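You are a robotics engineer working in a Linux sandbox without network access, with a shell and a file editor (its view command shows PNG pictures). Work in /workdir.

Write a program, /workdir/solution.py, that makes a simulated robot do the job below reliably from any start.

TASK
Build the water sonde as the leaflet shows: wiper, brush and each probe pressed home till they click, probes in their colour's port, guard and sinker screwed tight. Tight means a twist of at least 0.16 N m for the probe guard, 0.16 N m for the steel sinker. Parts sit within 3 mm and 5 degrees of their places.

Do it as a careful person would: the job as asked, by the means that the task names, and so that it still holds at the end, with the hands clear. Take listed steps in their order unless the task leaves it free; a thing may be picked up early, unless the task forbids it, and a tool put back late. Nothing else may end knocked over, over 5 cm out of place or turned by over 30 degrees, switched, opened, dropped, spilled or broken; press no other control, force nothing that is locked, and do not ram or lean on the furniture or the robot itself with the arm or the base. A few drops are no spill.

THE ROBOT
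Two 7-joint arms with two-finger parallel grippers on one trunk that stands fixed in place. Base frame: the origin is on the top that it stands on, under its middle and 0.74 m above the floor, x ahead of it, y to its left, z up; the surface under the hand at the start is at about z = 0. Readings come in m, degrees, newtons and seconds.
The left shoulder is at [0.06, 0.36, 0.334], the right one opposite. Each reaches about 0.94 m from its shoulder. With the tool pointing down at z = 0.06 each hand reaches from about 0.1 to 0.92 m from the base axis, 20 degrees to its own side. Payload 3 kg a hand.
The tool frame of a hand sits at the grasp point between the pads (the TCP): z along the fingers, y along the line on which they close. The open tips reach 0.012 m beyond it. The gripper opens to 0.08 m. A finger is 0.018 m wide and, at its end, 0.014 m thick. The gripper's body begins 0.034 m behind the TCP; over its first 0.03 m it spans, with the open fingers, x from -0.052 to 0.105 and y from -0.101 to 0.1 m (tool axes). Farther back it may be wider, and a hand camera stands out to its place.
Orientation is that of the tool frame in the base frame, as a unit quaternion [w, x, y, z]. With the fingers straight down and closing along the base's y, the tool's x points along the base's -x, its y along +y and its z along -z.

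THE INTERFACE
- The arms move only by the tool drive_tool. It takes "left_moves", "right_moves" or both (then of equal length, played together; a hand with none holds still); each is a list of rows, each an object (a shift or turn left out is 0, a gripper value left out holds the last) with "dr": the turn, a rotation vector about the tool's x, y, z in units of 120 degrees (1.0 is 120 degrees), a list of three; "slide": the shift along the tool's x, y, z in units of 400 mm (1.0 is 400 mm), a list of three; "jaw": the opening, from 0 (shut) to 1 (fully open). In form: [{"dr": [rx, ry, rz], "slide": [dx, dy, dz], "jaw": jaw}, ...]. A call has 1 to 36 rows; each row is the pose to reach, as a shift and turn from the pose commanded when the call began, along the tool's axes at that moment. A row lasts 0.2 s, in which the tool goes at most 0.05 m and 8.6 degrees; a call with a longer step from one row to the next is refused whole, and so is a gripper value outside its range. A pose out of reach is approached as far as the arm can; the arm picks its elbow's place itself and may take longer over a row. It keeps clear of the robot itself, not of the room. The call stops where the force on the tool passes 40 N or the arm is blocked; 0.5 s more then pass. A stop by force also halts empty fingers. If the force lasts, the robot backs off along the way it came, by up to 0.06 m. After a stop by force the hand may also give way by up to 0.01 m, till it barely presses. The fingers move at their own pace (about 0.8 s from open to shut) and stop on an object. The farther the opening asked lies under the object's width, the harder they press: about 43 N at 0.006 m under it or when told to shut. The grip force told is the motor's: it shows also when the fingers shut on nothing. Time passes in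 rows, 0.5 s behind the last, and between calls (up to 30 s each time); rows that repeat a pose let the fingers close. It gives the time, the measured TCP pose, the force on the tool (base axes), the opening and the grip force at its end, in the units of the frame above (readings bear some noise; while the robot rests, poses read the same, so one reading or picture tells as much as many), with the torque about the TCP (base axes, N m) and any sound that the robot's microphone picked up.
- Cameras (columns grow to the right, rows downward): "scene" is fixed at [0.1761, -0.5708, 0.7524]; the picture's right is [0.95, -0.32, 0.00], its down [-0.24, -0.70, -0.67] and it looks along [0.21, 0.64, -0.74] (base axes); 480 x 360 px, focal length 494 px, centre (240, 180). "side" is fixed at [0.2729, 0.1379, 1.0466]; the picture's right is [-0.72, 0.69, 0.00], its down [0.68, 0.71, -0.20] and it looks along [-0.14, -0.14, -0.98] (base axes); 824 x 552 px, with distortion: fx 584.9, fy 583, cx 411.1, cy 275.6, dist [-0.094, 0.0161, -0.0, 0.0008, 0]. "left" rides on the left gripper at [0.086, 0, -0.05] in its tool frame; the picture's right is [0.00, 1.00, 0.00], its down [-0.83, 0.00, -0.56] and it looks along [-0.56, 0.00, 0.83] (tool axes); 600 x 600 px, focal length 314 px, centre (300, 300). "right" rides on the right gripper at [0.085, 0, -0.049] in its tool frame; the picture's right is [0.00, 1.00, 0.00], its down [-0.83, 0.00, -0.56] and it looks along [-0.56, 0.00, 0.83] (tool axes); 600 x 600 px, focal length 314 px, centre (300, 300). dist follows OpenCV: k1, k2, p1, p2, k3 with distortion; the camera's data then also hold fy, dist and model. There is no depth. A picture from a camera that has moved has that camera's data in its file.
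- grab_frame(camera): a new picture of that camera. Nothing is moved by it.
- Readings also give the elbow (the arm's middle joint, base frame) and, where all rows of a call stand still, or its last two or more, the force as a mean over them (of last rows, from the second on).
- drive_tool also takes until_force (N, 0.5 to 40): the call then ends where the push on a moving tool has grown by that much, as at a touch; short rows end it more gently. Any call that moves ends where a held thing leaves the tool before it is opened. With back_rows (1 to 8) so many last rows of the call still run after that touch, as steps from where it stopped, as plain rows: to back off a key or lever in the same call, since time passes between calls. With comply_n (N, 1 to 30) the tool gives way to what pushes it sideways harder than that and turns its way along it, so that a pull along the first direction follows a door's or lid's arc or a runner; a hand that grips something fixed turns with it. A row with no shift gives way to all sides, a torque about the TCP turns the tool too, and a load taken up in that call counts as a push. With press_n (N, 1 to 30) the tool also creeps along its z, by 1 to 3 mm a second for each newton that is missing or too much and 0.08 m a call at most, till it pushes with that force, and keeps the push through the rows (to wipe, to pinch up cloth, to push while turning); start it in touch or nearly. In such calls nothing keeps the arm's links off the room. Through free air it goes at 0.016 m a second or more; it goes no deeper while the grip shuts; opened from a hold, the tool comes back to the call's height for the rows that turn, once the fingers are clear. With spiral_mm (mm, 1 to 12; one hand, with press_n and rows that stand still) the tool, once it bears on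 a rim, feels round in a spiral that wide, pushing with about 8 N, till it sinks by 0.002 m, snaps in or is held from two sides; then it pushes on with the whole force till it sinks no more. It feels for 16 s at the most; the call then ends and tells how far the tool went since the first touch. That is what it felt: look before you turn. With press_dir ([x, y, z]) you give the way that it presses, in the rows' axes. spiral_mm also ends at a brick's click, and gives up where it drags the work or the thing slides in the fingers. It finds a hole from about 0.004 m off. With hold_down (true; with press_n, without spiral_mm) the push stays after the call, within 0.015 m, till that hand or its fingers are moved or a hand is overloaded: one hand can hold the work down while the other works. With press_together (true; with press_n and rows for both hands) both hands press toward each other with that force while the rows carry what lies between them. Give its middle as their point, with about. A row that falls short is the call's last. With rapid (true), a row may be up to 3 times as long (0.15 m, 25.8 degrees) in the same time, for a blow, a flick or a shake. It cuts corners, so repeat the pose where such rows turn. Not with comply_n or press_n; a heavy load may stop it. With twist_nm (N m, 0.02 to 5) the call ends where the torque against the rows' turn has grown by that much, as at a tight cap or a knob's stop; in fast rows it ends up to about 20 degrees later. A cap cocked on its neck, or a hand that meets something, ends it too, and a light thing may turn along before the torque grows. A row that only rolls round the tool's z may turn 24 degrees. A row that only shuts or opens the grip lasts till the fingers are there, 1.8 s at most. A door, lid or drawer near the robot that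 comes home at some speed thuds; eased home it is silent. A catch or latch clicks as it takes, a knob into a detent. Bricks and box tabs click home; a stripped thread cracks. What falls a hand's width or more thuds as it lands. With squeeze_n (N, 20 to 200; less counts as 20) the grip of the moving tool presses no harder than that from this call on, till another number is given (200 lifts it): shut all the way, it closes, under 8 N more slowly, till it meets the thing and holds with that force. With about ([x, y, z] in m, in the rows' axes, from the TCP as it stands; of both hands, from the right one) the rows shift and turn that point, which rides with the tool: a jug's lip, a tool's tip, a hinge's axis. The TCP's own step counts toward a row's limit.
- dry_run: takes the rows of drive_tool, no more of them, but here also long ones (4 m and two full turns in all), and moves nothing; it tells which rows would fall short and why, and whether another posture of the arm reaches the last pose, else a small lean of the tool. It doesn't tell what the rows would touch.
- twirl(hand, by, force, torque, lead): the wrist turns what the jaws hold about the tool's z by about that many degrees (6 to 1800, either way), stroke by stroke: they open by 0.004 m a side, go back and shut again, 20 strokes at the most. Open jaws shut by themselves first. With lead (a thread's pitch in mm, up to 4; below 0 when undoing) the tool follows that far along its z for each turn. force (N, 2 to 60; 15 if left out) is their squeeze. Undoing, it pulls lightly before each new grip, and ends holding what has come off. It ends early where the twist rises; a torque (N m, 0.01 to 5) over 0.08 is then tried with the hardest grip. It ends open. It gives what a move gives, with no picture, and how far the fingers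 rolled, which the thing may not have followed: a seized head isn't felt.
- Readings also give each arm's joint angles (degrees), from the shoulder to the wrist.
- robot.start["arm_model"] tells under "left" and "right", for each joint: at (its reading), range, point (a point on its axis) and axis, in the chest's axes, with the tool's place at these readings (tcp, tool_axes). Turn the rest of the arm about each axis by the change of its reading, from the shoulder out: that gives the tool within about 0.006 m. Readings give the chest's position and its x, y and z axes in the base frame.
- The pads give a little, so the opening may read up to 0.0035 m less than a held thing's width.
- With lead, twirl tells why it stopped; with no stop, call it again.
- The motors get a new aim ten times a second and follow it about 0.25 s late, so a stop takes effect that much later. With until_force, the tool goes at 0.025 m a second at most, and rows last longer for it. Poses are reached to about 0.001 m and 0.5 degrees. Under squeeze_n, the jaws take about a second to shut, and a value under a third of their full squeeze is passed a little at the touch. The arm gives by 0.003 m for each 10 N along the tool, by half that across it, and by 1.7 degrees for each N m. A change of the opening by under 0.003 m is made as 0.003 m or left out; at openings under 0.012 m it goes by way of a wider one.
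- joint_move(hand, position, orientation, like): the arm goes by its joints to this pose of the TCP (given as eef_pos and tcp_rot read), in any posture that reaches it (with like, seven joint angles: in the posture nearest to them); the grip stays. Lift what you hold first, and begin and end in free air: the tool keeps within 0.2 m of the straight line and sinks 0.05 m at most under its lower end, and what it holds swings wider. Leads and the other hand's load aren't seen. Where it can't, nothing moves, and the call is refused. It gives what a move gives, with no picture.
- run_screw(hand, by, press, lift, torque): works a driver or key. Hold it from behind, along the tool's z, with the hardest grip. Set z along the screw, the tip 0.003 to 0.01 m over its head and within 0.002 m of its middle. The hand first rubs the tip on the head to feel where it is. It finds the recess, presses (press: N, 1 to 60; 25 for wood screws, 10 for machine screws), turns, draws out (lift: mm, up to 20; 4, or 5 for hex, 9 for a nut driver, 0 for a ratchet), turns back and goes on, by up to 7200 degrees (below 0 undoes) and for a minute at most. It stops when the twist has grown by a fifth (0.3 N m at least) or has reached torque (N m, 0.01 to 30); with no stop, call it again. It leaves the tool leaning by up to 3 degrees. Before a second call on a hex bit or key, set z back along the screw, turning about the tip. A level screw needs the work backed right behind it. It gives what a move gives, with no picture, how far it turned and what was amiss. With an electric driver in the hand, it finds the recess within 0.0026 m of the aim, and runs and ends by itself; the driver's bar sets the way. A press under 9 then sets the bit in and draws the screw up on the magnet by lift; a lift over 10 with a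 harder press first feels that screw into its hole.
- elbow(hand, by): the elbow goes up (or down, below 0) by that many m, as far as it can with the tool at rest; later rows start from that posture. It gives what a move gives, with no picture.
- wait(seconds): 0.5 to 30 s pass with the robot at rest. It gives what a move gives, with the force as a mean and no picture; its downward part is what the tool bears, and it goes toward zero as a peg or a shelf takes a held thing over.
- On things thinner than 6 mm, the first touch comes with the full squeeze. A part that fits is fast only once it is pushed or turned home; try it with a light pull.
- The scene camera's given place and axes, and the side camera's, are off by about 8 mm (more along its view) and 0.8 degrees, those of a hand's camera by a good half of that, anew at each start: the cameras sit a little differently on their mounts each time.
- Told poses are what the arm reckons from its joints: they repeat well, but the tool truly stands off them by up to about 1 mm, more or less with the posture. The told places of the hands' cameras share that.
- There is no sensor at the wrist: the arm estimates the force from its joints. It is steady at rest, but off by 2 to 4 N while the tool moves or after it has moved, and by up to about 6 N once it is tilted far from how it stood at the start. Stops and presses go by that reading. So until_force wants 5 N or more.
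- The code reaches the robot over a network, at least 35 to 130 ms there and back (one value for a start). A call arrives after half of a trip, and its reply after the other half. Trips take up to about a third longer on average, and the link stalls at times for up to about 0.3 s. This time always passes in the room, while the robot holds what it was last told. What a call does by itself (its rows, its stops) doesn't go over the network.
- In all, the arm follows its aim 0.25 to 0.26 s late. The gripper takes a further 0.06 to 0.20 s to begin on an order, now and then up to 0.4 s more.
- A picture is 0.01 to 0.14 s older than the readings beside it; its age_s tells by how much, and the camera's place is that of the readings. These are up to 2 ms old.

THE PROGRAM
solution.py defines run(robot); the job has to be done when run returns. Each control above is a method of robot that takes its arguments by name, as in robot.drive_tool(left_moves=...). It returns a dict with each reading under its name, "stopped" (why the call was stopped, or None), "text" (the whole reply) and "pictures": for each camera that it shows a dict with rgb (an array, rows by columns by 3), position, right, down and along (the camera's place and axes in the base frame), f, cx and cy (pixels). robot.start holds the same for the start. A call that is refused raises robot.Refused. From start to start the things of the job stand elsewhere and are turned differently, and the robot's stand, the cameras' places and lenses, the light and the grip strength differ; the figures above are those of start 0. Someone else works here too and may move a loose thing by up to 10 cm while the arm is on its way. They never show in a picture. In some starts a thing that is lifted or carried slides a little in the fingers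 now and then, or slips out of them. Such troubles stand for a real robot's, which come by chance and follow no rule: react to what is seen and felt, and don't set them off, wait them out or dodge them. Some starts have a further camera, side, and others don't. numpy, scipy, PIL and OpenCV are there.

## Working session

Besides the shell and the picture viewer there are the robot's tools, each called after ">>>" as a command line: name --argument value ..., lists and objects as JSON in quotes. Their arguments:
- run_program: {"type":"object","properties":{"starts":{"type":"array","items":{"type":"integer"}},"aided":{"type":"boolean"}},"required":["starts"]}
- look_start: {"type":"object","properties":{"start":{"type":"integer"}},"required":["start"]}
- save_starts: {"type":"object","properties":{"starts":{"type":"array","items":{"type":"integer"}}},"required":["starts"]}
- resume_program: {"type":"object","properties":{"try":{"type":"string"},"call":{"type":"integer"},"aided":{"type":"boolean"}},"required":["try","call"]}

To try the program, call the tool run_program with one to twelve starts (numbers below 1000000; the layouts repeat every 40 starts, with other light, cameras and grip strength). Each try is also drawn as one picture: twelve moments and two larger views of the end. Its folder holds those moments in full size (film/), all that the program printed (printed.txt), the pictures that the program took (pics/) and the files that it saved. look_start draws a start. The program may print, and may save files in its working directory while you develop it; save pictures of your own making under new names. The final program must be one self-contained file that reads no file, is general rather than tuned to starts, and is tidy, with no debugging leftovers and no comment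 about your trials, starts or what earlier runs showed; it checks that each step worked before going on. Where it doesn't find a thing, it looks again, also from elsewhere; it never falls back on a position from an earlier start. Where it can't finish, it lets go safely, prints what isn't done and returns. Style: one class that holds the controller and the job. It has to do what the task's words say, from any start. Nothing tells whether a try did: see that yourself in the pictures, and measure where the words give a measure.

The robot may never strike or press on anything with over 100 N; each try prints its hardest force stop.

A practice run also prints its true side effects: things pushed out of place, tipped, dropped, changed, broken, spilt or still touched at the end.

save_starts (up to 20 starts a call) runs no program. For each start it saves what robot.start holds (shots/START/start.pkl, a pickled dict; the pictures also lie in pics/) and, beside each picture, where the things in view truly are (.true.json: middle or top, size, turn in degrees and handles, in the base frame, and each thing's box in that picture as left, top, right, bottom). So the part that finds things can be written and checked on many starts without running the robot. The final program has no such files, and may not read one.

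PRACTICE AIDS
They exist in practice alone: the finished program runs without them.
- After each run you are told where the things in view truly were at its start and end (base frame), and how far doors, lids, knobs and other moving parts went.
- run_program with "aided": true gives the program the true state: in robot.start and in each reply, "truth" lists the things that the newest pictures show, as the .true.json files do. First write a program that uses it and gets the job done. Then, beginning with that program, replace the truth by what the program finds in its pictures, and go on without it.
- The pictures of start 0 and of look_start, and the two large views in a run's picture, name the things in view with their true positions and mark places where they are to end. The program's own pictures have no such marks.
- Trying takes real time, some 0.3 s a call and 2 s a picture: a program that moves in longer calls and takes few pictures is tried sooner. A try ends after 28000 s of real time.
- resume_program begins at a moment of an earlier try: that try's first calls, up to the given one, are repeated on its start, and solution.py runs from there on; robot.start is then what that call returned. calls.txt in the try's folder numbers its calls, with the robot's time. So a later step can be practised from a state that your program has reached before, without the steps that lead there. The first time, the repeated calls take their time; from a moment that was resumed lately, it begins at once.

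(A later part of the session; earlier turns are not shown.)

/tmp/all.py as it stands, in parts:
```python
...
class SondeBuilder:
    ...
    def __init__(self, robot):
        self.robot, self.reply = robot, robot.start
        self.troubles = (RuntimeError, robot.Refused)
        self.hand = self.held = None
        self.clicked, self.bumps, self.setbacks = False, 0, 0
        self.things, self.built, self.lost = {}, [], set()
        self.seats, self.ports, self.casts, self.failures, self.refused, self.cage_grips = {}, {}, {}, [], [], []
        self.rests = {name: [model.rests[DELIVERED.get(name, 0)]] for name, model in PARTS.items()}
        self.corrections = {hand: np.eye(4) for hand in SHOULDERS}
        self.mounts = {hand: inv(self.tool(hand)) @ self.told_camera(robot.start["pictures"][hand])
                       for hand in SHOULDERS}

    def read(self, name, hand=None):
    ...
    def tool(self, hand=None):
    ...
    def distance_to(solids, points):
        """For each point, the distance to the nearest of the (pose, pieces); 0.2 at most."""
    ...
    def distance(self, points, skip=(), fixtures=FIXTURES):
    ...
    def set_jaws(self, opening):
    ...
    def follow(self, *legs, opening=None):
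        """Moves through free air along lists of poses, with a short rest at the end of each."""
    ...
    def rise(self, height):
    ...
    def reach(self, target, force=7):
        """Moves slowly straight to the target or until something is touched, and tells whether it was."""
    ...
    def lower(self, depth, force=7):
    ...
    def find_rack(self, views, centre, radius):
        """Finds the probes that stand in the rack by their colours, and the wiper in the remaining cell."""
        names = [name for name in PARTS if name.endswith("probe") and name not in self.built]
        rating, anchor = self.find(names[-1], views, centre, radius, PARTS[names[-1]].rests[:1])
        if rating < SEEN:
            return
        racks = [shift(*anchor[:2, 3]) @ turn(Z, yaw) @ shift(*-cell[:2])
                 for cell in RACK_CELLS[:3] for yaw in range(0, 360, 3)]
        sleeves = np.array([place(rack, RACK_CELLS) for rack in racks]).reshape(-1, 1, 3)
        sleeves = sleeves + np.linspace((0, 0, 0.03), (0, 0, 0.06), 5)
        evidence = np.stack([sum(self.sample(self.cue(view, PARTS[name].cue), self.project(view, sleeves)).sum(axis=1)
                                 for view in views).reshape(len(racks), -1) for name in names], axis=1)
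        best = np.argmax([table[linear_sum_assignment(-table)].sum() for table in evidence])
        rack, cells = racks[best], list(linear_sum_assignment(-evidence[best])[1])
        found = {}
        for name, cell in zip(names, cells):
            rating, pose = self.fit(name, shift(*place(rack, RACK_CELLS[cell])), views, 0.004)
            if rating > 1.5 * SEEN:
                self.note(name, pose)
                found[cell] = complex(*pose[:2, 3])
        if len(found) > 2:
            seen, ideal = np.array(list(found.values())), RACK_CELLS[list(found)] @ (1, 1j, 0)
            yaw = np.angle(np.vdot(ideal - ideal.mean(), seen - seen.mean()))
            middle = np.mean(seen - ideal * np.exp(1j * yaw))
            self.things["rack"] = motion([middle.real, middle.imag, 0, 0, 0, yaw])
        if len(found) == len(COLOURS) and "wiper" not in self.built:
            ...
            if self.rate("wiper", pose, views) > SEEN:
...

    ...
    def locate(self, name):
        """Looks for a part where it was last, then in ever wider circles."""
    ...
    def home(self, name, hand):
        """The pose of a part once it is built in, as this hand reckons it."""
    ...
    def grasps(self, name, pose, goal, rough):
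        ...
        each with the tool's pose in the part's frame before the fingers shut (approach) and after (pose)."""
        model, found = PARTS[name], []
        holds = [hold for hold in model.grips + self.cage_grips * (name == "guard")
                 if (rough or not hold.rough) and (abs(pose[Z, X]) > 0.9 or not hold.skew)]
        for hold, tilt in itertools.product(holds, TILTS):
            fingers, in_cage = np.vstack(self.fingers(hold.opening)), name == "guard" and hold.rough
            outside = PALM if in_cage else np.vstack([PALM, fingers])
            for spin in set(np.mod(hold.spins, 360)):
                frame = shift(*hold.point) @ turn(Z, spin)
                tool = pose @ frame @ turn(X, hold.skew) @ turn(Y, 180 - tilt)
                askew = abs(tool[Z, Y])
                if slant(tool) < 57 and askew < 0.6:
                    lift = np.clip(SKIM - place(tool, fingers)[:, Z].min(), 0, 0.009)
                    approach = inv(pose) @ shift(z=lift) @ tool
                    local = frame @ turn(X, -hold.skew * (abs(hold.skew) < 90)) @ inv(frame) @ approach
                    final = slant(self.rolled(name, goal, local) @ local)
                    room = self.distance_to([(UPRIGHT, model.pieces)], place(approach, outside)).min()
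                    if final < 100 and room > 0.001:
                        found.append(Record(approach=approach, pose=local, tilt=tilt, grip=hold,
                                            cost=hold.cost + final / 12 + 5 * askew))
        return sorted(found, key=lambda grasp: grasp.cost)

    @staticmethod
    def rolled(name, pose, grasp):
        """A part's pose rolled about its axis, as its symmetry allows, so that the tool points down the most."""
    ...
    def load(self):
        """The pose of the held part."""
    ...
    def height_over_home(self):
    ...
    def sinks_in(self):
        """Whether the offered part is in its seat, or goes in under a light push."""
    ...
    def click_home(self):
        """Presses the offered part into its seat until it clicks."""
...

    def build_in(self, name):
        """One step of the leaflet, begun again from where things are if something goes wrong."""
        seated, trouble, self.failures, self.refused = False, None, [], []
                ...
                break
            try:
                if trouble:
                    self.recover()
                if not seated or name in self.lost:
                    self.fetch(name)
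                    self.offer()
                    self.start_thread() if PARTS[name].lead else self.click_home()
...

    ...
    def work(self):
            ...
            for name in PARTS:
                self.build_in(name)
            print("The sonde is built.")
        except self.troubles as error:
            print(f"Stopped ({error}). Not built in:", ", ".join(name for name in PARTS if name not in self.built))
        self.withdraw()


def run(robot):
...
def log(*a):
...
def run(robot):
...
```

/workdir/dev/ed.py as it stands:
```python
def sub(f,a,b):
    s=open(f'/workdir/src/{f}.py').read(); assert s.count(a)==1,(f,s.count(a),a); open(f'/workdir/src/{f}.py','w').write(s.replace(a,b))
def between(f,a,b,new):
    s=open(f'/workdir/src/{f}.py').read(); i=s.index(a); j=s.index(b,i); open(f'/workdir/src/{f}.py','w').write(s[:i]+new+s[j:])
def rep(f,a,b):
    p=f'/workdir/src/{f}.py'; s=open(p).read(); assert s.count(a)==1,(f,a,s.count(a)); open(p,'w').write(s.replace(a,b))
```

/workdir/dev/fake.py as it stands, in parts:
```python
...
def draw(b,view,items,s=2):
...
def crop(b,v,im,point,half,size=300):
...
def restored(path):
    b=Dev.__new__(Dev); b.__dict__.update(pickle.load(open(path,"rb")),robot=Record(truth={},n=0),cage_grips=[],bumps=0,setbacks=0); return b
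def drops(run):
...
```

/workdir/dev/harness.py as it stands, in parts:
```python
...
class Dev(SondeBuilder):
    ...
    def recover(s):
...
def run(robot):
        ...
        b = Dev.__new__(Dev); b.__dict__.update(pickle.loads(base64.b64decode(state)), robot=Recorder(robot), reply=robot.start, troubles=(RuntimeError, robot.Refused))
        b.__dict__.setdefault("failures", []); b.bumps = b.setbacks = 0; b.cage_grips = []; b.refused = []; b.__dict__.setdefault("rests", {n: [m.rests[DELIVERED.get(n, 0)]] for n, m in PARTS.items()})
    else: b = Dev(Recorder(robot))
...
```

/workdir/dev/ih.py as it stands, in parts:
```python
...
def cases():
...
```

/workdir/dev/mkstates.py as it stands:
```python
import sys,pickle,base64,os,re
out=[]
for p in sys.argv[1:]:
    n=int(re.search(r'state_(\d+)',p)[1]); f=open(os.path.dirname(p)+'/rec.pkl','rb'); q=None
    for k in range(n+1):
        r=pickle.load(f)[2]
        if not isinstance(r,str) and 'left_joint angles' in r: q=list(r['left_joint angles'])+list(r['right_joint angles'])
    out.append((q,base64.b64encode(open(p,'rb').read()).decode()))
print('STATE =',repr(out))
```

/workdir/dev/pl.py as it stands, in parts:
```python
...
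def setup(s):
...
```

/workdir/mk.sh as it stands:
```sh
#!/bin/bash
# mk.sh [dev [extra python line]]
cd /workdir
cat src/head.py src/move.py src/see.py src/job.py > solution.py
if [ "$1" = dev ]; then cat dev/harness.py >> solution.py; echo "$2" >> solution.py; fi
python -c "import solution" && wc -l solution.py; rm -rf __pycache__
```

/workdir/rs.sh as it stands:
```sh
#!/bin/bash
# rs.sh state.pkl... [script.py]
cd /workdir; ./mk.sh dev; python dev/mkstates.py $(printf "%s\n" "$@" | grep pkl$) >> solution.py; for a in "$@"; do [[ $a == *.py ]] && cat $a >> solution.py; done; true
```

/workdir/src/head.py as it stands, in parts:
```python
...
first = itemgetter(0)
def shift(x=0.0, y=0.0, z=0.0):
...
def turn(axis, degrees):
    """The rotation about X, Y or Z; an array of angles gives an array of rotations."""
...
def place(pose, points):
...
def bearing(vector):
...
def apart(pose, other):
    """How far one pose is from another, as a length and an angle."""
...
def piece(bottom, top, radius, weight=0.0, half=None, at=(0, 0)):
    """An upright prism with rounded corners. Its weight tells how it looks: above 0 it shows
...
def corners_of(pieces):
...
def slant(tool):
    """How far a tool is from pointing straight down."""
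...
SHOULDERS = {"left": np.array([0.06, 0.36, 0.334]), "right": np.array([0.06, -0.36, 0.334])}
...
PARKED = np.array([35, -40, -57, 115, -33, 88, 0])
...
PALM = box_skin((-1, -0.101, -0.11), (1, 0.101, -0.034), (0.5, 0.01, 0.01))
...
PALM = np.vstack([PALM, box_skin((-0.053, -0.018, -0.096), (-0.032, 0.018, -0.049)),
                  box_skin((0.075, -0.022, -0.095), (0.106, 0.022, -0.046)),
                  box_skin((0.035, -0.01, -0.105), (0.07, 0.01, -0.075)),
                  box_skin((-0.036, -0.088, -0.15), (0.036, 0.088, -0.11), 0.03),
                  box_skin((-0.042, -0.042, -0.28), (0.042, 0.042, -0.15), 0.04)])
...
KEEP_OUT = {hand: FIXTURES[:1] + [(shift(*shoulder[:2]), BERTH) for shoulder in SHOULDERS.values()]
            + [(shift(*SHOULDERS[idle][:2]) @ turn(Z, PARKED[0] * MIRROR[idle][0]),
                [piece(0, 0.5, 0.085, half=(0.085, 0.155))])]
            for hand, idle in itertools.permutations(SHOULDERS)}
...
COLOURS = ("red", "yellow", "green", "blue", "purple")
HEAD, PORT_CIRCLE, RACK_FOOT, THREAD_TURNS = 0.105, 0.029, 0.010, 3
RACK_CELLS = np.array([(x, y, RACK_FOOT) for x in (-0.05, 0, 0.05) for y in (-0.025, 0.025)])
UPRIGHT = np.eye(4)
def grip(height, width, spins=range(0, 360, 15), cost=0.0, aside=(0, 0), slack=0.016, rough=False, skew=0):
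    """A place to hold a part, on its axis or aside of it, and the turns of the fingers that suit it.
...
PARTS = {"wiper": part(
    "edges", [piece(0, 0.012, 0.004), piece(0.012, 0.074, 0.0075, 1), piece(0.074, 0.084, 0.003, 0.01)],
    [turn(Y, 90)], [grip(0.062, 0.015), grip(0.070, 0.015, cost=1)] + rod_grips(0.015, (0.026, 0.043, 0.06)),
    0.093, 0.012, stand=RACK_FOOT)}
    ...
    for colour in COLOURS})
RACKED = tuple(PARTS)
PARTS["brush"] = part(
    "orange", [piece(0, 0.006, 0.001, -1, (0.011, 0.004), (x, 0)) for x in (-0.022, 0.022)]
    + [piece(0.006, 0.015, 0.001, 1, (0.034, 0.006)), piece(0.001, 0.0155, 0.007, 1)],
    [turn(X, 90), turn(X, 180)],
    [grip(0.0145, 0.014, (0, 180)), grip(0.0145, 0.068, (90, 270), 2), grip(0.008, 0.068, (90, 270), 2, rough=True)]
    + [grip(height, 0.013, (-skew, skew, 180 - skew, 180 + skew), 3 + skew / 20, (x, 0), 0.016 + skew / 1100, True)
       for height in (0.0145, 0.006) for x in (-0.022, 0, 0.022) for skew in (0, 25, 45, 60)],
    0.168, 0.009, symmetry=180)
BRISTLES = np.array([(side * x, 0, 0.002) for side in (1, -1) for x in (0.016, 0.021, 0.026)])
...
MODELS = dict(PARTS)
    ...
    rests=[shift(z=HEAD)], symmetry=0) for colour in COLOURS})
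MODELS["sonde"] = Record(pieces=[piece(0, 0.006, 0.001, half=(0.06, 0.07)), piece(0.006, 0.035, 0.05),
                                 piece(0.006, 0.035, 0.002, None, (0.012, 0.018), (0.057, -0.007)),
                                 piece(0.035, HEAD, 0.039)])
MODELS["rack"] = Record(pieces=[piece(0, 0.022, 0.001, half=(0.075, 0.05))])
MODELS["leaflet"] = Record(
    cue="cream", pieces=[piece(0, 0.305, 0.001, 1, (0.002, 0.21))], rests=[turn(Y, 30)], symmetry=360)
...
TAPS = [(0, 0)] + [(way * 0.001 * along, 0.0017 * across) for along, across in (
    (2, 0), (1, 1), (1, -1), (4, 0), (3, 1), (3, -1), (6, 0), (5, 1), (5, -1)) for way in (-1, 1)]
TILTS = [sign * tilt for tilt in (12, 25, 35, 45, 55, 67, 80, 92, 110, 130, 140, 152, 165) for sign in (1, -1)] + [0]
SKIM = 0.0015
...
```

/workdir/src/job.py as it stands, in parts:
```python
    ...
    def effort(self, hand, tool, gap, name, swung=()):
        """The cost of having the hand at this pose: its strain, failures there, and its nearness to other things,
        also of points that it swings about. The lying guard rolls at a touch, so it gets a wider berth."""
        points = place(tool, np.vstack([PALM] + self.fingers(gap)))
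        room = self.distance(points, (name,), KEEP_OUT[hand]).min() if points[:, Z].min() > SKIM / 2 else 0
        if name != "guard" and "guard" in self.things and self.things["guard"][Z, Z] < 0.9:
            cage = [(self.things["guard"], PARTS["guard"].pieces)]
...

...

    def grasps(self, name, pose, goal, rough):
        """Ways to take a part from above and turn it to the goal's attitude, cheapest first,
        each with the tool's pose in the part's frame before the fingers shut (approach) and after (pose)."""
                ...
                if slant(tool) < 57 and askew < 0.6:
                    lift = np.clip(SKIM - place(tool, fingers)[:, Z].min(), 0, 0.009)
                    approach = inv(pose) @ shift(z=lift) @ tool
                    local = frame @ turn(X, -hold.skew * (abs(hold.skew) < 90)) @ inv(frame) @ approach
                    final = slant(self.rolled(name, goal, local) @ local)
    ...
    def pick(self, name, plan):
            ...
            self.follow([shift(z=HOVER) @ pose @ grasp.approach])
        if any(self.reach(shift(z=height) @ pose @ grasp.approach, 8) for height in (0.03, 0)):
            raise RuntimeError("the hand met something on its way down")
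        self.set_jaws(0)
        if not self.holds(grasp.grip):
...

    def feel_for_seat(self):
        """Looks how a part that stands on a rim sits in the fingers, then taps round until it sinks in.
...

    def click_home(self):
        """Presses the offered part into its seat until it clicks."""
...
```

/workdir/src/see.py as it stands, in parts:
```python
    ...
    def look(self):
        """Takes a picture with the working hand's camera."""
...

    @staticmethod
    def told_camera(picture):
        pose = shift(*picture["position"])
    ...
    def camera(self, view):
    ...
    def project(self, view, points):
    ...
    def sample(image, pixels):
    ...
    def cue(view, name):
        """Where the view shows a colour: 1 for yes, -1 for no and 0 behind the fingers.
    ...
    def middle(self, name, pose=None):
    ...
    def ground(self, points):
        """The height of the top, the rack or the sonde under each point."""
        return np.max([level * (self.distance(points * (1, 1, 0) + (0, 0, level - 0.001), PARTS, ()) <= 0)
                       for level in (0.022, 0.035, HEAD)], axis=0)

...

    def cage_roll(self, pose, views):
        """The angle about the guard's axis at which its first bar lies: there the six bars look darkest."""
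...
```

```bash
cd /workdir; cat > /tmp/e.py <<'E'
from ed import *
rep('job','''                    lift = np.clip(SKIM - place(tool, fingers)[:, Z].min(), 0, 0.009)
                    approach = inv(pose) @ shift(z=lift) @ tool
''','''                    approach = inv(pose) @ shift(z=self.lift(place(tool, fingers))) @ tool
''')
rep('job','''    def grasps(self, name, pose, goal, rough):
''','''    def lift(self, points):
        """How far the fingers must stay above a grip to skim the top, or the sonde's plate or the rack under them."""
        lowest = points[:, Z].min() - SKIM
        for level in (RACK_TOP, PLATE):
            below = points * (1, 1, 0) + (0, 0, level)
            if 0 < level - lowest < 0.009 and self.distance(below[points[:, Z] < level + SKIM], PARTS, ()).min() < 0.003:
                return level - lowest
        return np.clip(-lowest, 0, 0.009)

    def grasps(self, name, pose, goal, rough):
''')
rep('job','''        room = self.distance(points, (name,), KEEP_OUT[hand]).min() if points[:, Z].min() > SKIM / 2 else 0
''','''        if points[:, Z].min() < SKIM / 2:
            return np.inf
        points[points[:, Z] < RACK_TOP + 0.005, Z] += 0.003
        room = self.distance(points, (name,), KEEP_OUT[hand]).min()
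''')
rep('job','''        also of points that it swings about. The lying guard rolls at a touch, so it gets a wider berth."""''',
'''        also of points that it swings about. The fingertips may skim what is under them. The lying guard rolls
        at a touch, so it gets a wider berth."""''')
rep('head','''HEAD, PORT_CIRCLE, RACK_FOOT, THREAD_TURNS = 0.105, 0.029, 0.010, 3
''','''PLATE, COLLAR, HEAD, PORT_CIRCLE, RACK_FOOT, RACK_TOP, THREAD_TURNS = 0.006, 0.035, 0.105, 0.029, 0.010, 0.022, 3
''')
rep('head','''MODELS["sonde"] = Record(pieces=[piece(0, 0.006, 0.001, half=(0.06, 0.07)), piece(0.006, 0.035, 0.05),
                                 piece(0.006, 0.035, 0.002, None, (0.012, 0.018), (0.057, -0.007)),
                                 piece(0.035, HEAD, 0.039)])
MODELS["rack"] = Record(pieces=[piece(0, 0.022, 0.001, half=(0.075, 0.05))])
''','''MODELS["sonde"] = Record(pieces=[piece(0, PLATE, 0.001, half=(0.06, 0.07)), piece(PLATE, COLLAR, 0.05),
                                 piece(PLATE, COLLAR, 0.002, None, (0.012, 0.018), (0.057, -0.007)),
                                 piece(COLLAR, HEAD, 0.039)])
MODELS["rack"] = Record(pieces=[piece(0, RACK_TOP, 0.001, half=(0.075, 0.05))])
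''')
rep('see','''        """The height of the top, the rack or the sonde under each point."""''','''        """The height of the top, the rack or the sonde under each point."""''')
rep('see','for level in (0.022, 0.035, HEAD)], axis=0)','for level in (PLATE, RACK_TOP, COLLAR, HEAD)], axis=0)')
rep('job','''        if any(self.reach(shift(z=height) @ pose @ grasp.approach, 8) for height in (0.03, 0)):
            raise RuntimeError("the hand met something on its way down")
''','''        met = any(self.reach(shift(z=height) @ pose @ grasp.approach, 8) for height in (0.03, 0))
        if met and apart(self.tool(), pose @ grasp.approach)[0] > 0.004:
            raise RuntimeError("the hand met something on its way down")
''')
between('job','    def feel_for_seat(self):','    def click_home(self):','''    def check_rod(self):
        """Looks how a held rod has slid or turned between the pads; its height must be known."""
        name, view, pose = self.held.name, self.look(), self.load()
        upright = shift(*pose[:3, 3]) @ turn(Z, bearing(view.tool[:2, Y]) - 90)
        (low, low_shift), (high, high_shift) = self.rod_ends(name, view, upright)
        if low_shift is not None:
            if high_shift is None:
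                high, high_shift = self.held.grip.point[Z], 0
            lean = turn(Y, bearing((high - low, high_shift - low_shift)))
            self.held.pose = inv(upright @ shift(low_shift, 0, low) @ lean @ shift(z=-low)) @ view.tool

    def feel_for_seat(self):
        """Finds how a part that stands on a rim sits in the fingers, then taps round until it sinks in."""
        name, entry = self.held.name, PARTS[self.held.name].entry
        aim = shift(z=entry - self.height_over_home()) @ self.load()
        self.held.pose = inv(aim) @ self.tool()
        if name in RACKED:
            self.rise(self.tool()[Z, 3] + 0.04)
            self.check_rod()
        foot = self.home(name, self.hand)[:3, 3] + (0, 0, entry)
        aim = shift(*foot) @ turn(Z, bearing(self.tool()[:2, Y]) - 90)
        start = shift(*foot) @ turn(Z, bearing(self.load()[:2, X])) @ self.held.pose
        for along, across in TAPS:
            self.rise(start[Z, 3] + 0.008)
            self.follow([aim @ shift(along, across, 0.005) @ inv(aim) @ start])
            self.lower(entry + 0.008)
            if self.sinks_in():
                return
        raise RuntimeError("it did not find its seat")

''')
rep('see','''    def cage_roll(self, pose, views):''','''    def rod_ends(self, name, view, pose):
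        """For the two ends of a held rod's sleeve: the height, and how far along the pose's x it shows, or None."""
        image = self.cue(view, "dark" if name == "wiper" else PARTS[name].cue)
        shifts, steps = np.arange(-0.016, 0.016, 0.00025), np.linspace(-0.002, 0.002, 8)
        front = np.sign(place(inv(pose), self.camera(view)[:3, 3])[X])
        for inward, (height, radius) in zip((1, -1), SLEEVES[name]):
            points = np.stack(np.broadcast_arrays(shifts[:, None] + front * radius, 0, height + steps), axis=-1)
            contrast = self.sample(image, self.project(view, place(pose, points))) @ np.sign(inward * steps) / 8
            yield height, shifts[contrast.argmax()] if contrast.max() > 0.55 else None

    def cage_roll(self, pose, views):''')
rep('head','''RACKED = tuple(PARTS)
''','''RACKED = tuple(PARTS)
SLEEVES = {name: ((0.012, 0.0075), (0.074, 0.003)) if name == "wiper" else ((0.02, 0.007), (0.064, 0.007))
           for name in RACKED}
''')
E
/tmp/py /tmp/e.py; cat > /tmp/a.py <<'E'
from ih import *
R={}; rng=np.random.default_rng(0)
for k in cases():
    T=k.v.tool; b=k.b; b.hand=k.v.hand; b.look=lambda:k.v; b.tool=lambda:T
    start=shift(*place(turn(Z,bearing(T[:2,Y])-90),(rng.uniform(-.008,.008),0,0)))@k.ref
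    b.held=Record(name=k.name,pose=inv(start)@T,grip=PARTS[k.name].grips[0]); e=list(b.rod_ends(k.name,k.v,k.ref))
    b.check_rod(); L=inv(k.ref)@b.load(); a=(L[0,3]*1e3,L[2,3]*1e3,np.degrees(np.arcsin(L[0,2])))
    R.setdefault(k.name,[]).append(a)
    if abs(a[0])>2.5 or abs(a[2])>3 or e[0][1] is None or e[1][1] is None: print(k.run,k.name,np.round(a,1),e,round(slant(T)))
for n,a in R.items():
    a=np.array(a); print(n,len(a),'med',np.median(a,0).round(2),'mad',(1.48*np.median(abs(a-np.median(a,0)),0)).round(2))
E
/tmp/py /tmp/a.py
```

```text
032_start102 wiper [-0.5  0.1  5.7] [(0.012, np.float64(0.0007500000000000145)), (0.074, None)] 1
032_start103 wiper [-0.1  0.  -2.9] [(0.012, np.float64(-0.0004999999999999866)), (0.074, None)] 0
032_start106 wiper [-12.2   0.2  10.7] [(0.012, np.float64(-0.009999999999999995)), (0.074, np.float64(0.0017500000000000154))] 0
032_start109 wiper [-21.    0.7  19.1] [(0.012, np.float64(0.002250000000000016)), (0.074, np.float64(0.004500000000000018))] 12
032_start109 red probe [3.3 0.  0.7] [(0.02, np.float64(0.003500000000000017)), (0.064, np.float64(0.004000000000000017))] 0
033_start113 wiper [-8.4  0.1  8.5] [(0.012, np.float64(0.002250000000000016)), (0.074, np.float64(0.002500000000000016))] 12
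033_start113 green probe [ 3.9  0.  -1. ] [(0.02, np.float64(0.003500000000000017)), (0.064, np.float64(0.0027500000000000163))] 0
033_start114 wiper [-2.   0.1  8.5] [(0.012, np.float64(-0.00024999999999998634)), (0.074, None)] 1
033_start127 wiper [ 0.2  0.  -0. ] [(0.012, None), (0.074, None)] 1
033_start129 wiper [-11.3   0.2   9.2] [(0.012, np.float64(-0.009499999999999995)), (0.074, np.float64(0.0005000000000000143))] 35
033_start129 green probe [-3.9  0.   0. ] [(0.02, None), (0.064, np.float64(-0.0007499999999999868))] 45
033_start134 wiper [-12.8   0.2  10.3] [(0.012, np.float64(-0.010749999999999996)), (0.074, np.float64(0.0005000000000000143))] 35
033_start134 purple probe [-0.9  0.1  5.9] [(0.02, np.float64(0.001250000000000015)), (0.064, None)] 92
wiper 23 med [-0.32  0.    1.39] mad [0.74 0.01 1.71]
red probe 22 med [ 1.02  0.   -0.33] mad [0.77 0.   0.96]
yellow probe 22 med [0.23 0.   0.33] mad [0.8  0.   0.48]
green probe 22 med [ 0.92  0.   -0.81] mad [1.23 0.   0.96]
blue probe 22 med [ 0.56  0.   -0.33] mad [0.63 0.   0.48]
purple probe 22 med [ 0.92  0.   -0.49] mad [0.85 0.   0.72]
```

```bash
cd /workdir; cat > /tmp/a.py <<'E'
from ih import *
K=[k for k in cases() if k.name=='wiper' and k.run[-3:] in ('102','106','109','113','114','127','129','134')]
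ims=[crop(k.b,k.v,draw(k.b,k.v,[],2),k.b.middle(k.name,k.ref),0.055,300) for k in K]
cv2.imwrite('/tmp/o.png',np.vstack([np.hstack(ims[i:i+4]) for i in range(0,8,4)]))
E
/tmp/py /tmp/a.py
```

```text
(no output)
```

View /tmp/o.png

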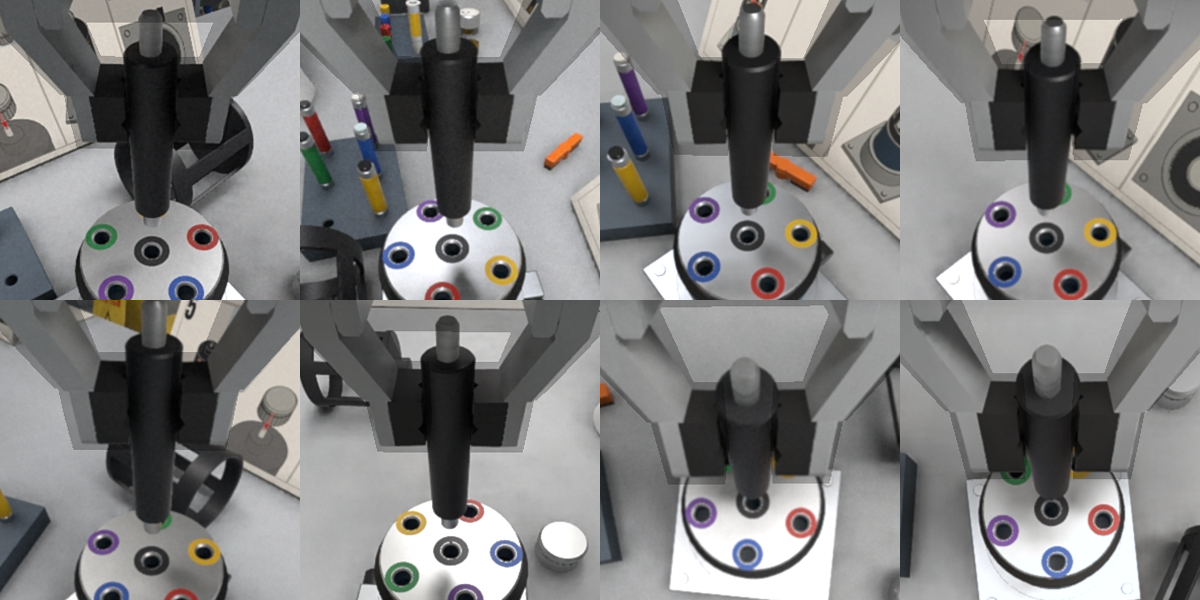

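```bash
cd /workdir; cat > /tmp/e.py <<'E'
from ed import *
rep('see','''        image = self.cue(view, "dark" if name == "wiper" else PARTS[name].cue)
''','''        image = -1.7 * np.log(view.grey / view.light + 0.05) if name == "wiper" else self.cue(view, PARTS[name].cue)
''')
rep('job','''            self.rise(self.tool()[Z, 3] + 0.04)
''','''            self.rise(self.tool()[Z, 3] + 0.08)
''')
E
/tmp/py /tmp/e.py; cat > /tmp/a.py <<'E'
from ih import *
R={}; rng=np.random.default_rng(0)
for k in cases():
    T=k.v.tool; b=k.b; b.hand=k.v.hand; b.look=lambda:k.v; b.tool=lambda:T
    start=shift(*place(turn(Z,bearing(T[:2,Y])-90),(rng.uniform(-.008,.008),0,0)))@k.ref
    b.held=Record(name=k.name,pose=inv(start)@T,grip=PARTS[k.name].grips[0]); e=list(b.rod_ends(k.name,k.v,k.ref))
    b.check_rod(); L=inv(k.ref)@b.load(); a=(L[0,3]*1e3,L[2,3]*1e3,np.degrees(np.arcsin(L[0,2])))
    R.setdefault(k.name,[]).append(a)
    if abs(a[0])>2.5 or abs(a[2])>3 or e[0][1] is None or e[1][1] is None: print(k.run,k.name,np.round(a,1),e,round(slant(T)))
for n,a in R.items():
    a=np.array(a); print(n,len(a),'med',np.median(a,0).round(2),'mad',(1.48*np.median(abs(a-np.median(a,0)),0)).round(2))
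E
/tmp/py /tmp/a.py | grep wiper; grep -n "TAPS" -A1 src/head.py
```

```text
032_start103 wiper [-20.2   0.5  15.8] [(0.012, np.float64(-0.0004999999999999866)), (0.074, np.float64(0.0005000000000000143))] 0
032_start106 wiper [-12.5   0.2  10.7] [(0.012, np.float64(-0.010249999999999995)), (0.074, np.float64(0.0015000000000000152))] 0
032_start109 wiper [-16.9   0.5  15.8] [(0.012, np.float64(-0.013499999999999998)), (0.074, np.float64(0.004000000000000017))] 12
032_start111 wiper [-22.2   0.6  17.7] [(0.012, np.float64(0.0002500000000000141)), (0.074, np.float64(0.001250000000000015))] 0
033_start113 wiper [-1.6  0.6 17.9] [(0.012, np.float64(0.0020000000000000157)), (0.074, np.float64(0.0020000000000000157))] 12
033_start116 wiper [-13.7   0.2  10.5] [(0.012, np.float64(-0.011499999999999996)), (0.074, np.float64(1.3877787807814457e-17))] 0
033_start127 wiper [-5.6  0.   3.7] [(0.012, np.float64(-0.0049999999999999906)), (0.074, np.float64(-0.0007499999999999868))] 1
033_start129 wiper [-1.1  0.   0. ] [(0.012, None), (0.074, None)] 35
033_start134 wiper [-7.8  0.   3.1] [(0.012, np.float64(-0.0072499999999999926)), (0.074, None)] 35
wiper 23 med [-0.22  0.    1.16] mad [1.07 0.   1.71]
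227:TAPS = [(0, 0)] + [(way * 0.001 * along, 0.0017 * across) for along, across in (
228-    (2, 0), (1, 1), (1, -1), (4, 0), (3, 1), (3, -1), (6, 0), (5, 1), (5, -1)) for way in (-1, 1)]
```

```bash
cd /workdir; cat > /tmp/e.py <<'E'
from ed import *
between('see','    def rod_ends(','    def cage_roll(','''    def rod_ends(self, name, view, pose):
        """For the two ends of a held rod's sleeve: the height, and how far along the pose's x it shows, or None.
        An end is the first sharp step on the way out along the side that faces the camera."""
        image = -1.7 * np.log(view.grey / view.light + 0.05) if name == "wiper" else self.cue(view, PARTS[name].cue)
        front, steps = np.sign(place(inv(pose), self.camera(view)[:3, 3])[X]), np.linspace(-0.002, 0.002, 8)
        for inward, (height, radius) in zip((1, -1), SLEEVES[name]):
            shifts = front * inward * np.arange(-0.016, 0.016, 0.00025)
            points = np.stack(np.broadcast_arrays(shifts[:, None] + front * radius, 0, height + steps), axis=-1)
            contrast = self.sample(image, self.project(view, place(pose, points))) @ np.sign(inward * steps) / 8
            edge = np.argmax(contrast > 0.55)
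            yield height, shifts[edge + contrast[edge:edge + 12].argmax()] if edge else None

''')
E
/tmp/py /tmp/e.py; /tmp/py /tmp/a.py
```

```text
032_start106 wiper [-5.3  0.1  5.3] [(0.012, np.float64(-0.004000000000000017)), (0.074, np.float64(0.0015000000000000152))] 0
032_start109 red probe [3.3 0.  0.7] [(0.02, np.float64(0.0034999999999999892)), (0.064, np.float64(0.004000000000000017))] 0
033_start113 green probe [ 3.9  0.  -1. ] [(0.02, np.float64(0.0034999999999999892)), (0.064, np.float64(0.0027500000000000163))] 0
033_start118 wiper [ 1.   0.  -3.5] [(0.012, np.float64(0.0004999999999999866)), (0.074, np.float64(-0.0034999999999999892))] 12
033_start118 red probe [ 2.7  0.1 -5.5] [(0.02, np.float64(0.0007499999999999868)), (0.064, np.float64(-0.0034999999999999892))] 12
033_start118 green probe [ 3.7  0.1 -6.5] [(0.02, np.float64(0.0014999999999999875)), (0.064, np.float64(-0.0034999999999999892))] 12
033_start129 wiper [-1.1  0.   0. ] [(0.012, None), (0.074, None)] 35
033_start129 green probe [-3.9  0.   0. ] [(0.02, None), (0.064, np.float64(-0.009249999999999994))] 45
033_start129 blue probe [  8.    1.7 -23.9] [(0.02, np.float64(-0.0002500000000000141)), (0.064, np.float64(-0.00024999999999998634))] 35
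033_start129 purple probe [-8.3  1.3 20.6] [(0.02, np.float64(-0.0014999999999999875)), (0.064, np.float64(0.015))] 80
033_start134 wiper [-7.8  0.   3.1] [(0.012, np.float64(-0.00725000000000002)), (0.074, None)] 35
033_start134 red probe [ 10.3   2.2 -27.1] [(0.02, np.float64(0.0012499999999999872)), (0.064, np.float64(0.0007500000000000145))] 34
033_start134 purple probe [-0.9  0.1  5.9] [(0.02, np.float64(0.0012499999999999872)), (0.064, None)] 92
wiper 23 med [0.04 0.   0.69] mad [0.5  0.   0.68]
red probe 22 med [ 1.02  0.   -0.33] mad [0.8  0.   0.96]
yellow probe 22 med [0.23 0.   0.33] mad [0.8  0.   0.48]
green probe 22 med [ 0.92  0.   -0.81] mad [1.23 0.   0.96]
blue probe 22 med [ 0.61  0.   -0.33] mad [0.61 0.   0.48]
purple probe 22 med [ 0.92  0.   -0.49] mad [0.85 0.   0.72]
```

```bash
cd /workdir; cat > /tmp/e.py <<'E'
from ed import *
between('see','    def rod_ends(','    def cage_roll(','''    def rod_ends(self, name, view, pose):
        """For the two ends of a held rod's sleeve: the height, and how far along the pose's x it shows, or None."""
        image = -1.7 * np.log(view.grey / view.light + 0.05) if name == "wiper" else self.cue(view, PARTS[name].cue)
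        shifts, steps = np.arange(-0.014, 0.014, 0.00025), np.linspace(-0.002, 0.002, 8)
        front = np.sign(place(inv(pose), self.camera(view)[:3, 3])[X])
        for inward, (height, radius) in zip((1, -1), SLEEVES[name]):
            points = np.stack(np.broadcast_arrays(shifts[:, None] + front * radius, 0, height + steps), axis=-1)
            contrast = self.sample(image, self.project(view, place(pose, points))) @ np.sign(inward * steps) / 8
            yield height, shifts[contrast.argmax()] if contrast.max() > 0.6 else None

''')
E
/tmp/py /tmp/e.py; /tmp/py /tmp/a.py | grep -v wiper
cat > dev/t10.py <<'E'
from pl import *
import fake
fake.LOG=open('/dev/null','w')
# rods that lie on the rack's top: t10.py a:b [alone]
def case(k,alone=False):
    rng=np.random.default_rng(k); s=rng.integers(40); b=setup(s); n=RACKED[rng.integers(6)]; start=b.things[n][:3,3]
    for o in RACKED:
        if o==n and not(alone and n!='wiper'): break
        if o!=n: b.things[o]=b.home(o,list(b.seats)[0]); b.built.append(o)
    b.things.pop(n); C=corners_of(PARTS[n].pieces); C=np.vstack([C]+[p.corners[:24]*(1,1,0)+(0,0,z) for p in PARTS[n].pieces for z in np.linspace(p.bottom,p.top,5)[1:-1]])
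    while True:
        c=start+rng.normal(0,0.03,3); p=shift(*c[:2],0.022)@turn(Z,rng.uniform(0,360))@PARTS[n].rests[1]
        if b.distance(place(shift(z=0.001)@p,C)).min()>0 and b.ground(np.array([c]))[0]>0.02: break
    b.things[n]=p; return s,b,n
if __name__=='__main__':
    ks=[int(a) for a in sys.argv[1].split(',')] if ',' in sys.argv[1] else range(*map(int,sys.argv[1].split(':')))
    for k in ks:
        s,b,n=case(k,len(sys.argv)>2); t0=time.time(); p=b.things[n]
        print(k,s,n[:3],b.middle(n)[:2].round(2),round(bearing(p[:2,Z])),'|',steps(b,n),f'{time.time()-t0:.0f}s',flush=True)
E
(timeout 550 /tmp/py t10.py 0:25 > /tmp/t10a.txt &) ; timeout 550 /tmp/py t10.py 25:50 > /tmp/t10b.txt; sleep 10; cat /tmp/t10a.txt /tmp/t10b.txt
```

```text
032_start109 red probe [3.3 0.  0.7] [(0.02, np.float64(0.0035000000000000153)), (0.064, np.float64(0.004000000000000016))] 0
033_start113 green probe [ 3.9  0.  -1. ] [(0.02, np.float64(0.0035000000000000153)), (0.064, np.float64(0.0027500000000000146))] 0
033_start129 green probe [-3.9  0.   0. ] [(0.02, None), (0.064, np.float64(-0.0007499999999999885))] 45
033_start129 blue probe [-0.1  0.   0. ] [(0.02, None), (0.064, np.float64(-0.0002499999999999881))] 35
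033_start134 purple probe [-0.9  0.1  5.9] [(0.02, np.float64(0.0012500000000000133)), (0.064, None)] 92
red probe 22 med [ 1.02  0.   -0.33] mad [0.77 0.   0.96]
yellow probe 22 med [0.23 0.   0.33] mad [0.8  0.   0.48]
green probe 22 med [ 0.92  0.   -0.81] mad [1.23 0.   0.96]
blue probe 22 med [ 0.56  0.   -0.33] mad [0.63 0.   0.48]
purple probe 22 med [ 0.92  0.   -0.49] mad [0.85 0.   0.72]
0 34 gre [0.2  0.21] -67 | rx[90]92:15L>r45:7 8s
1 18 gre [0.27 0.25] 112 | rx[-25]80:15L>r55:7 6s
2 33 red [0.09 0.14] -144 | r-92:9L>r45:8 9s
3 32 wip [0.2  0.14] 1 | rx-110:16L>l45:6 6s
4 29 pur [0.32 0.08] -46 | r-92:4L>r45:7 6s
5 26 blu [0.19 0.14] 19 | rx-92:8L>r45:9 11s
6 17 gre [0.24 0.19] -62 | r-80:7L>l55:9 7s
7 37 gre [0.31 0.17] 108 | l35:16 7s
8 28 red [0.23 0.25] 6 | FAIL 6s
9 16 pur [0.4  0.22] -102 | r92:4L>r45:8 9s
10 31 pur [0.27 0.2 ] -175 | r-92:5L>r45:7 7s
11 5 wip [0.26 0.14] 53 | (brush)rw:4S>FAIL 13s
12 24 red [0.29 0.28] 169 | r80:5L>r45:8 7s
13 35 pur [0.3  0.27] 30 | r92:3L>r45:7 11s
14 6 blu [0.29 0.08] -129 | r92:4L>r45:11 7s
15 37 blu [0.33 0.17] 165 | r-92:5L>r45:9 8s
16 21 gre [0.26 0.21] 67 | rx-92:10L>l55:8 8s
17 29 pur [0.33 0.09] 77 | r-92:4L>r45:7 5s
18 35 yel [0.24 0.17] -11 | rx[-90]-80:15L>r45:6 9s
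19 23 yel [0.26 0.14] 112 | rx-92:7L>r45:6 6s
20 35 red [0.22 0.23] -110 | rx[90]80:17L>l45:7 9s
21 12 blu [0.26 0.24] -15 | rx[-25]-92:13L>r80:2L>l-80:14 17s
22 30 yel [0.19 0.17] 19 | rx92:6L>r45:6 6s
25 20 wip [0.24 0.11] 1 | rx-110:9L>l55:9 7s
26 34 yel [0.18 0.2 ] -67 | rx-92:14L>r45:6 7s
27 0 blu [0.2  0.17] 106 | r-92:5L>r45:9 9s
28 26 pur [0.23 0.19] 18 | r35:9 1s
29 37 wip [0.28 0.13] 47 | rx92:8L>r45:6 5s
30 4 red [0.28 0.26] -78 | FAIL 5s
31 21 pur [0.32 0.27] -116 | r-92:4L>r45:7 7s
32 35 wip [0.25 0.16] -113 | r-80:5L>r45:5 6s
33 35 yel [0.26 0.17] -148 | r-80:7L>r45:7 8s
34 2 wip [0.13 0.09] -172 | r-110:8L>r45:5 7s
35 4 yel [0.34 0.22] 35 | r92:8L>r45:6 8s
36 15 red [0.2  0.27] 89 | FAIL 6s
37 6 blu [0.31 0.09] 115 | r80:5L>r45:11 9s
38 9 yel [ 0.27 -0.38] 70 | rx92:15L>r45:6 4s
39 39 gre [0.16 0.16] -21 | rx[25]-92:14L>r45:6 7s
40 22 blu [0.4 0.1] -111 | r-92:5L>r45:9 10s
41 26 pur [0.23 0.2 ] -54 | r-80:5L>l-92:2L>l45:13 16s
42 3 blu [0.27 0.2 ] 34 | rx-92:13L>r45:10 11s
43 20 gre [0.29 0.15] -149 | r80:6L>r55:8 7s
44 26 wip [0.19 0.1 ] 58 | rx80:10L>l45:6 6s
45 36 gre [0.26 0.16] -176 | r-80:4L>r45:6 5s
46 20 pur [0.3  0.18] -176 | r-92:5L>r55:8 8s
47 3 blu [0.3  0.12] -12 | lx[25]-80:14L>r45:11 12s
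48 5 yel [0.24 0.15] -82 | r80:6L>r45:5 6s
49 1 yel [0.24 0.09] -177 | lx[25]92:16L>l55:8 9s
```

```bash
cd /workdir; cat > /tmp/e.py <<'E'
from ed import *
rep('head','''    + [grip(height, 0.013, (-skew, skew, 180 - skew, 180 + skew), 3 + skew / 20, (x, 0), 0.016 + skew / 1100, True)
       for height in (0.0145, 0.006) for x in (-0.022, 0, 0.022) for skew in (0, 25, 45, 60)],
''','''    + [grip(height, 0.013, (0, 180), 3 + abs(skew) / 20, (x, 0), 0.016 + abs(skew) / 1100, True, skew)
       for height in (0.0145, 0.006) for x in (-0.022, 0, 0.022) for skew in (0, 25, -25, 45, -45, 60, -60)],
''')
between('job','        model, found = PARTS[name], []\n        holds','    @staticmethod\n    def rolled','''        model, found = PARTS[name], []
        may_skew = abs(pose[Z, X if name in RACKED else Z]) > 0.9
        holds = [hold for hold in model.grips + self.cage_grips * (name == "guard")
                 if (rough or not hold.rough) and (may_skew or not hold.skew)]
        for hold, tilt in itertools.product(holds, TILTS):
            fingers, in_cage = np.vstack(self.fingers(hold.opening)), name == "guard" and hold.rough
            outside = PALM if in_cage else np.vstack([PALM, fingers])
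            pivot = shift(*place(pose, hold.point))
            swung = pivot @ turn(Z, hold.skew) @ inv(pivot) @ pose
            for spin in set(np.mod(hold.spins, 360)):
                tool = swung @ shift(*hold.point) @ turn(Z, spin) @ turn(Y, 180 - tilt)
                askew = abs(tool[Z, Y])
                if slant(tool) < 57 and askew < 0.6:
                    tool = shift(z=self.lift(place(tool, fingers))) @ tool
                    approach, local = inv(pose) @ tool, inv(swung if abs(hold.skew) < 90 else pose) @ tool
                    final = slant(self.rolled(name, goal, local) @ local)
                    room = self.distance_to([(UPRIGHT, model.pieces)], place(approach, outside)).min()
                    if final < 100 and room > 0.001:
                        found.append(Record(approach=approach, pose=local, tilt=tilt, grip=hold,
                                            cost=hold.cost + final / 12 + 5 * askew))
        return sorted(found, key=lambda grasp: grasp.cost)

''')
rep('move','self.things, self.built, self.lost = {}, [], set()','self.things, self.built, self.waiting, self.lost = {}, [], [], set()')
rep('job','''if name.endswith("probe") and name not in self.built]''','''if name.endswith("probe") and name not in self.built + self.waiting]''')
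rep('job','''                if trouble:
                    self.recover()
''','''                if trouble:
                    self.recover()
                    if self.must_wait(name):
                        return self.waiting.append(name)
''')
rep('job','''    def build_in(self, name):
''','''    def must_wait(self, name):
        """Whether this is a probe that has fallen. The order of the probes is free, so those that still stand
        in its way go first."""
        if name not in RACKED[1:-1] or RACKED[-1] in self.built or name not in self.lost:
            return False
        self.locate(name)
        return self.things[name][Z, Z] < 0.9

    def build_in(self, name):
''')
rep('job','''                self.build_in(name)
            print''','''                self.build_in(name)
                while self.waiting and name == RACKED[-1]:
                    self.lost.add(self.waiting[-1])
                    self.build_in(self.waiting.pop())
            print''')
E
/tmp/py /tmp/e.py; sed -i 's/b.refused = \[\]; /b.refused = []; b.__dict__.setdefault("waiting", []); /' dev/harness.py; sed -i 's/cage_grips=\[\],bumps=0,setbacks=0/cage_grips=[],bumps=0,setbacks=0,waiting=[]/' dev/fake.py;  /tmp/py pl.py 22 29 6 2 38; /tmp/py t10.py 1,18,21,39,11
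```

```text
22       lw25:12 r35:6S>l:2 l:3 11s
29       lx[60]:15S>l:5 lx92:6L>r35:5S>r:2 l:4 23s
6       r-12:6 r45~:9S>l:2 l:17 18s
2       rw12:6 rx55:10S>l:2 l12:4 8s
38       l:7 lx-35:8S>l:2 l12:3 11s
1 18 gre [0.27 0.25] 112 | rx[45]92:15L>r55:7 6s
18 35 yel [0.24 0.17] -11 | rx[-90]-80:15L>r45:6 9s
21 12 blu [0.26 0.24] -15 | rx[-25]-92:13L>r80:2L>l-80:14 17s
39 39 gre [0.16 0.16] -21 | rx[25]-92:14L>r45:6 7s
11 5 wip [0.26 0.14] 53 | (brush)rw:4S>FAIL 12s
```

```bash
cd /workdir; cat /tmp/s.py; cat > /tmp/s4.py <<'E'
def SCRIPT(b):
    name=next(n for n in PARTS if n not in b.built); b.hand=max(SHOULDERS,key=lambda h:norm(b.read('joint angles',h)-PARKED))
    b.lost.add(name); b.rests[name]=PARTS[name].rests; b.set_jaws(0.022); b.rise(b.tool()[Z,3]+0.1)
    if b.must_wait(name): b.waiting.append(name)
    for n in PARTS:
        if n=='guard': break
        if n not in b.waiting: b.build_in(n)
        while b.waiting and n==RACKED[-1]:
            b.lost.add(b.waiting[-1]); b.build_in(b.waiting.pop())
E
./rs.sh runs/044_start215/state_86.pkl /tmp/s4.py; sed -n 90,96p runs/044_start215/calls.txt | cut -c1-150
```

```text
def SCRIPT(b):
    if not b.seats:
        SondeBuilder.survey(b); b.built=['wiper']; b.note('wiper',b.home('wiper',list(b.seats)[0]))
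    name=next(n for n in PARTS if n not in b.built)
    b.hand=max(SHOULDERS,key=lambda h:norm(b.read('joint angles',h)-PARKED))
    b.lost.add(name); b.rests[name]=PARTS[name].rests; b.things[name]=shift(*AT)
    b.build_in(name)
1578 solution.py
90 152.3 s drive_tool
91 154.5 s drive_tool
92 155.5 s drive_tool
93 156.8 s drive_tool
94 157.9 s drive_tool
95 159.1 s drive_tool
96 159.3 s dry_run
```

>>> resume_program --try "044_start215" --call 93 --aided true

```text
start 215: the program ran to its end; ended at 483 s after 186 calls; force stops 0; side effects: none; picture: runs/045_start215/film.png
truly, at the start (base frame, m): wiper motor middle [0.16, 0.164, 0.052], turned -109.0 degrees; acidity probe middle [0.223, 0.195, 0.047], turned -109.0 degrees; conductivity probe middle [0.193, 0.258, 0.047], turned -109.0 degrees; oxygen probe middle [0.207, 0.148, 0.047], turned -109.0 degrees; turbidity probe middle [0.176, 0.211, 0.047], turned -109.0 degrees; nitrate probe middle [0.24, 0.242, 0.047], turned -109.0 degrees; wiper brush middle [0.422, 0.165, 0.008], turned -144.0 degrees; probe guard middle [0.238, -0.19, 0.043], turned 122.0 degrees; steel sinker middle [0.441, -0.195, 0.011], turned 169.0 degrees; leaflet middle [0.609, 0.013, 0.133], turned -89.0 degrees; bleed knob middle [0.39, 0.46, 0.01], turned -90.0 degrees; vacuum gauge middle [0.4, 0.55, 0.017], turned -90.0 degrees; extraction cartridge middle [0.295, 0.441, 0.047], turned -90.0 degrees; extraction cartridge middle [0.295, 0.487, 0.047], turned -90.0 degrees; extraction cartridge middle [0.295, 0.533, 0.047], turned -90.0 degrees; extraction cartridge middle [0.295, 0.579, 0.047], turned -90.0 degrees
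truly, at the end (base frame, m): wiper motor middle [0.29, 0.0, 0.135], turned 15.0 degrees; acidity probe middle [0.261, 0.0, 0.13], turned 160.0 degrees; conductivity probe middle [0.281, -0.028, 0.13], turned -156.0 degrees; oxygen probe middle [0.314, -0.017, 0.13], turned -115.0 degrees; turbidity probe middle [0.314, 0.017, 0.13], turned -58.0 degrees; nitrate probe middle [0.281, 0.027, 0.13], turned -125.0 degrees; wiper brush middle [0.29, 0.0, 0.176], turned -90.0 degrees; probe guard middle [0.238, -0.19, 0.043], turned 122.0 degrees; steel sinker middle [0.441, -0.195, 0.011], turned 169.0 degrees; probe block middle [0.2, 0.203, 0.011], turned -109.0 degrees; leaflet middle [0.609, 0.013, 0.133], turned -89.0 degrees; leaflet middle [0.604, 0.74, 0.133], turned -90.0 degrees
Trouble with the purple probe: it slipped out of the fingers
time 483.2
```

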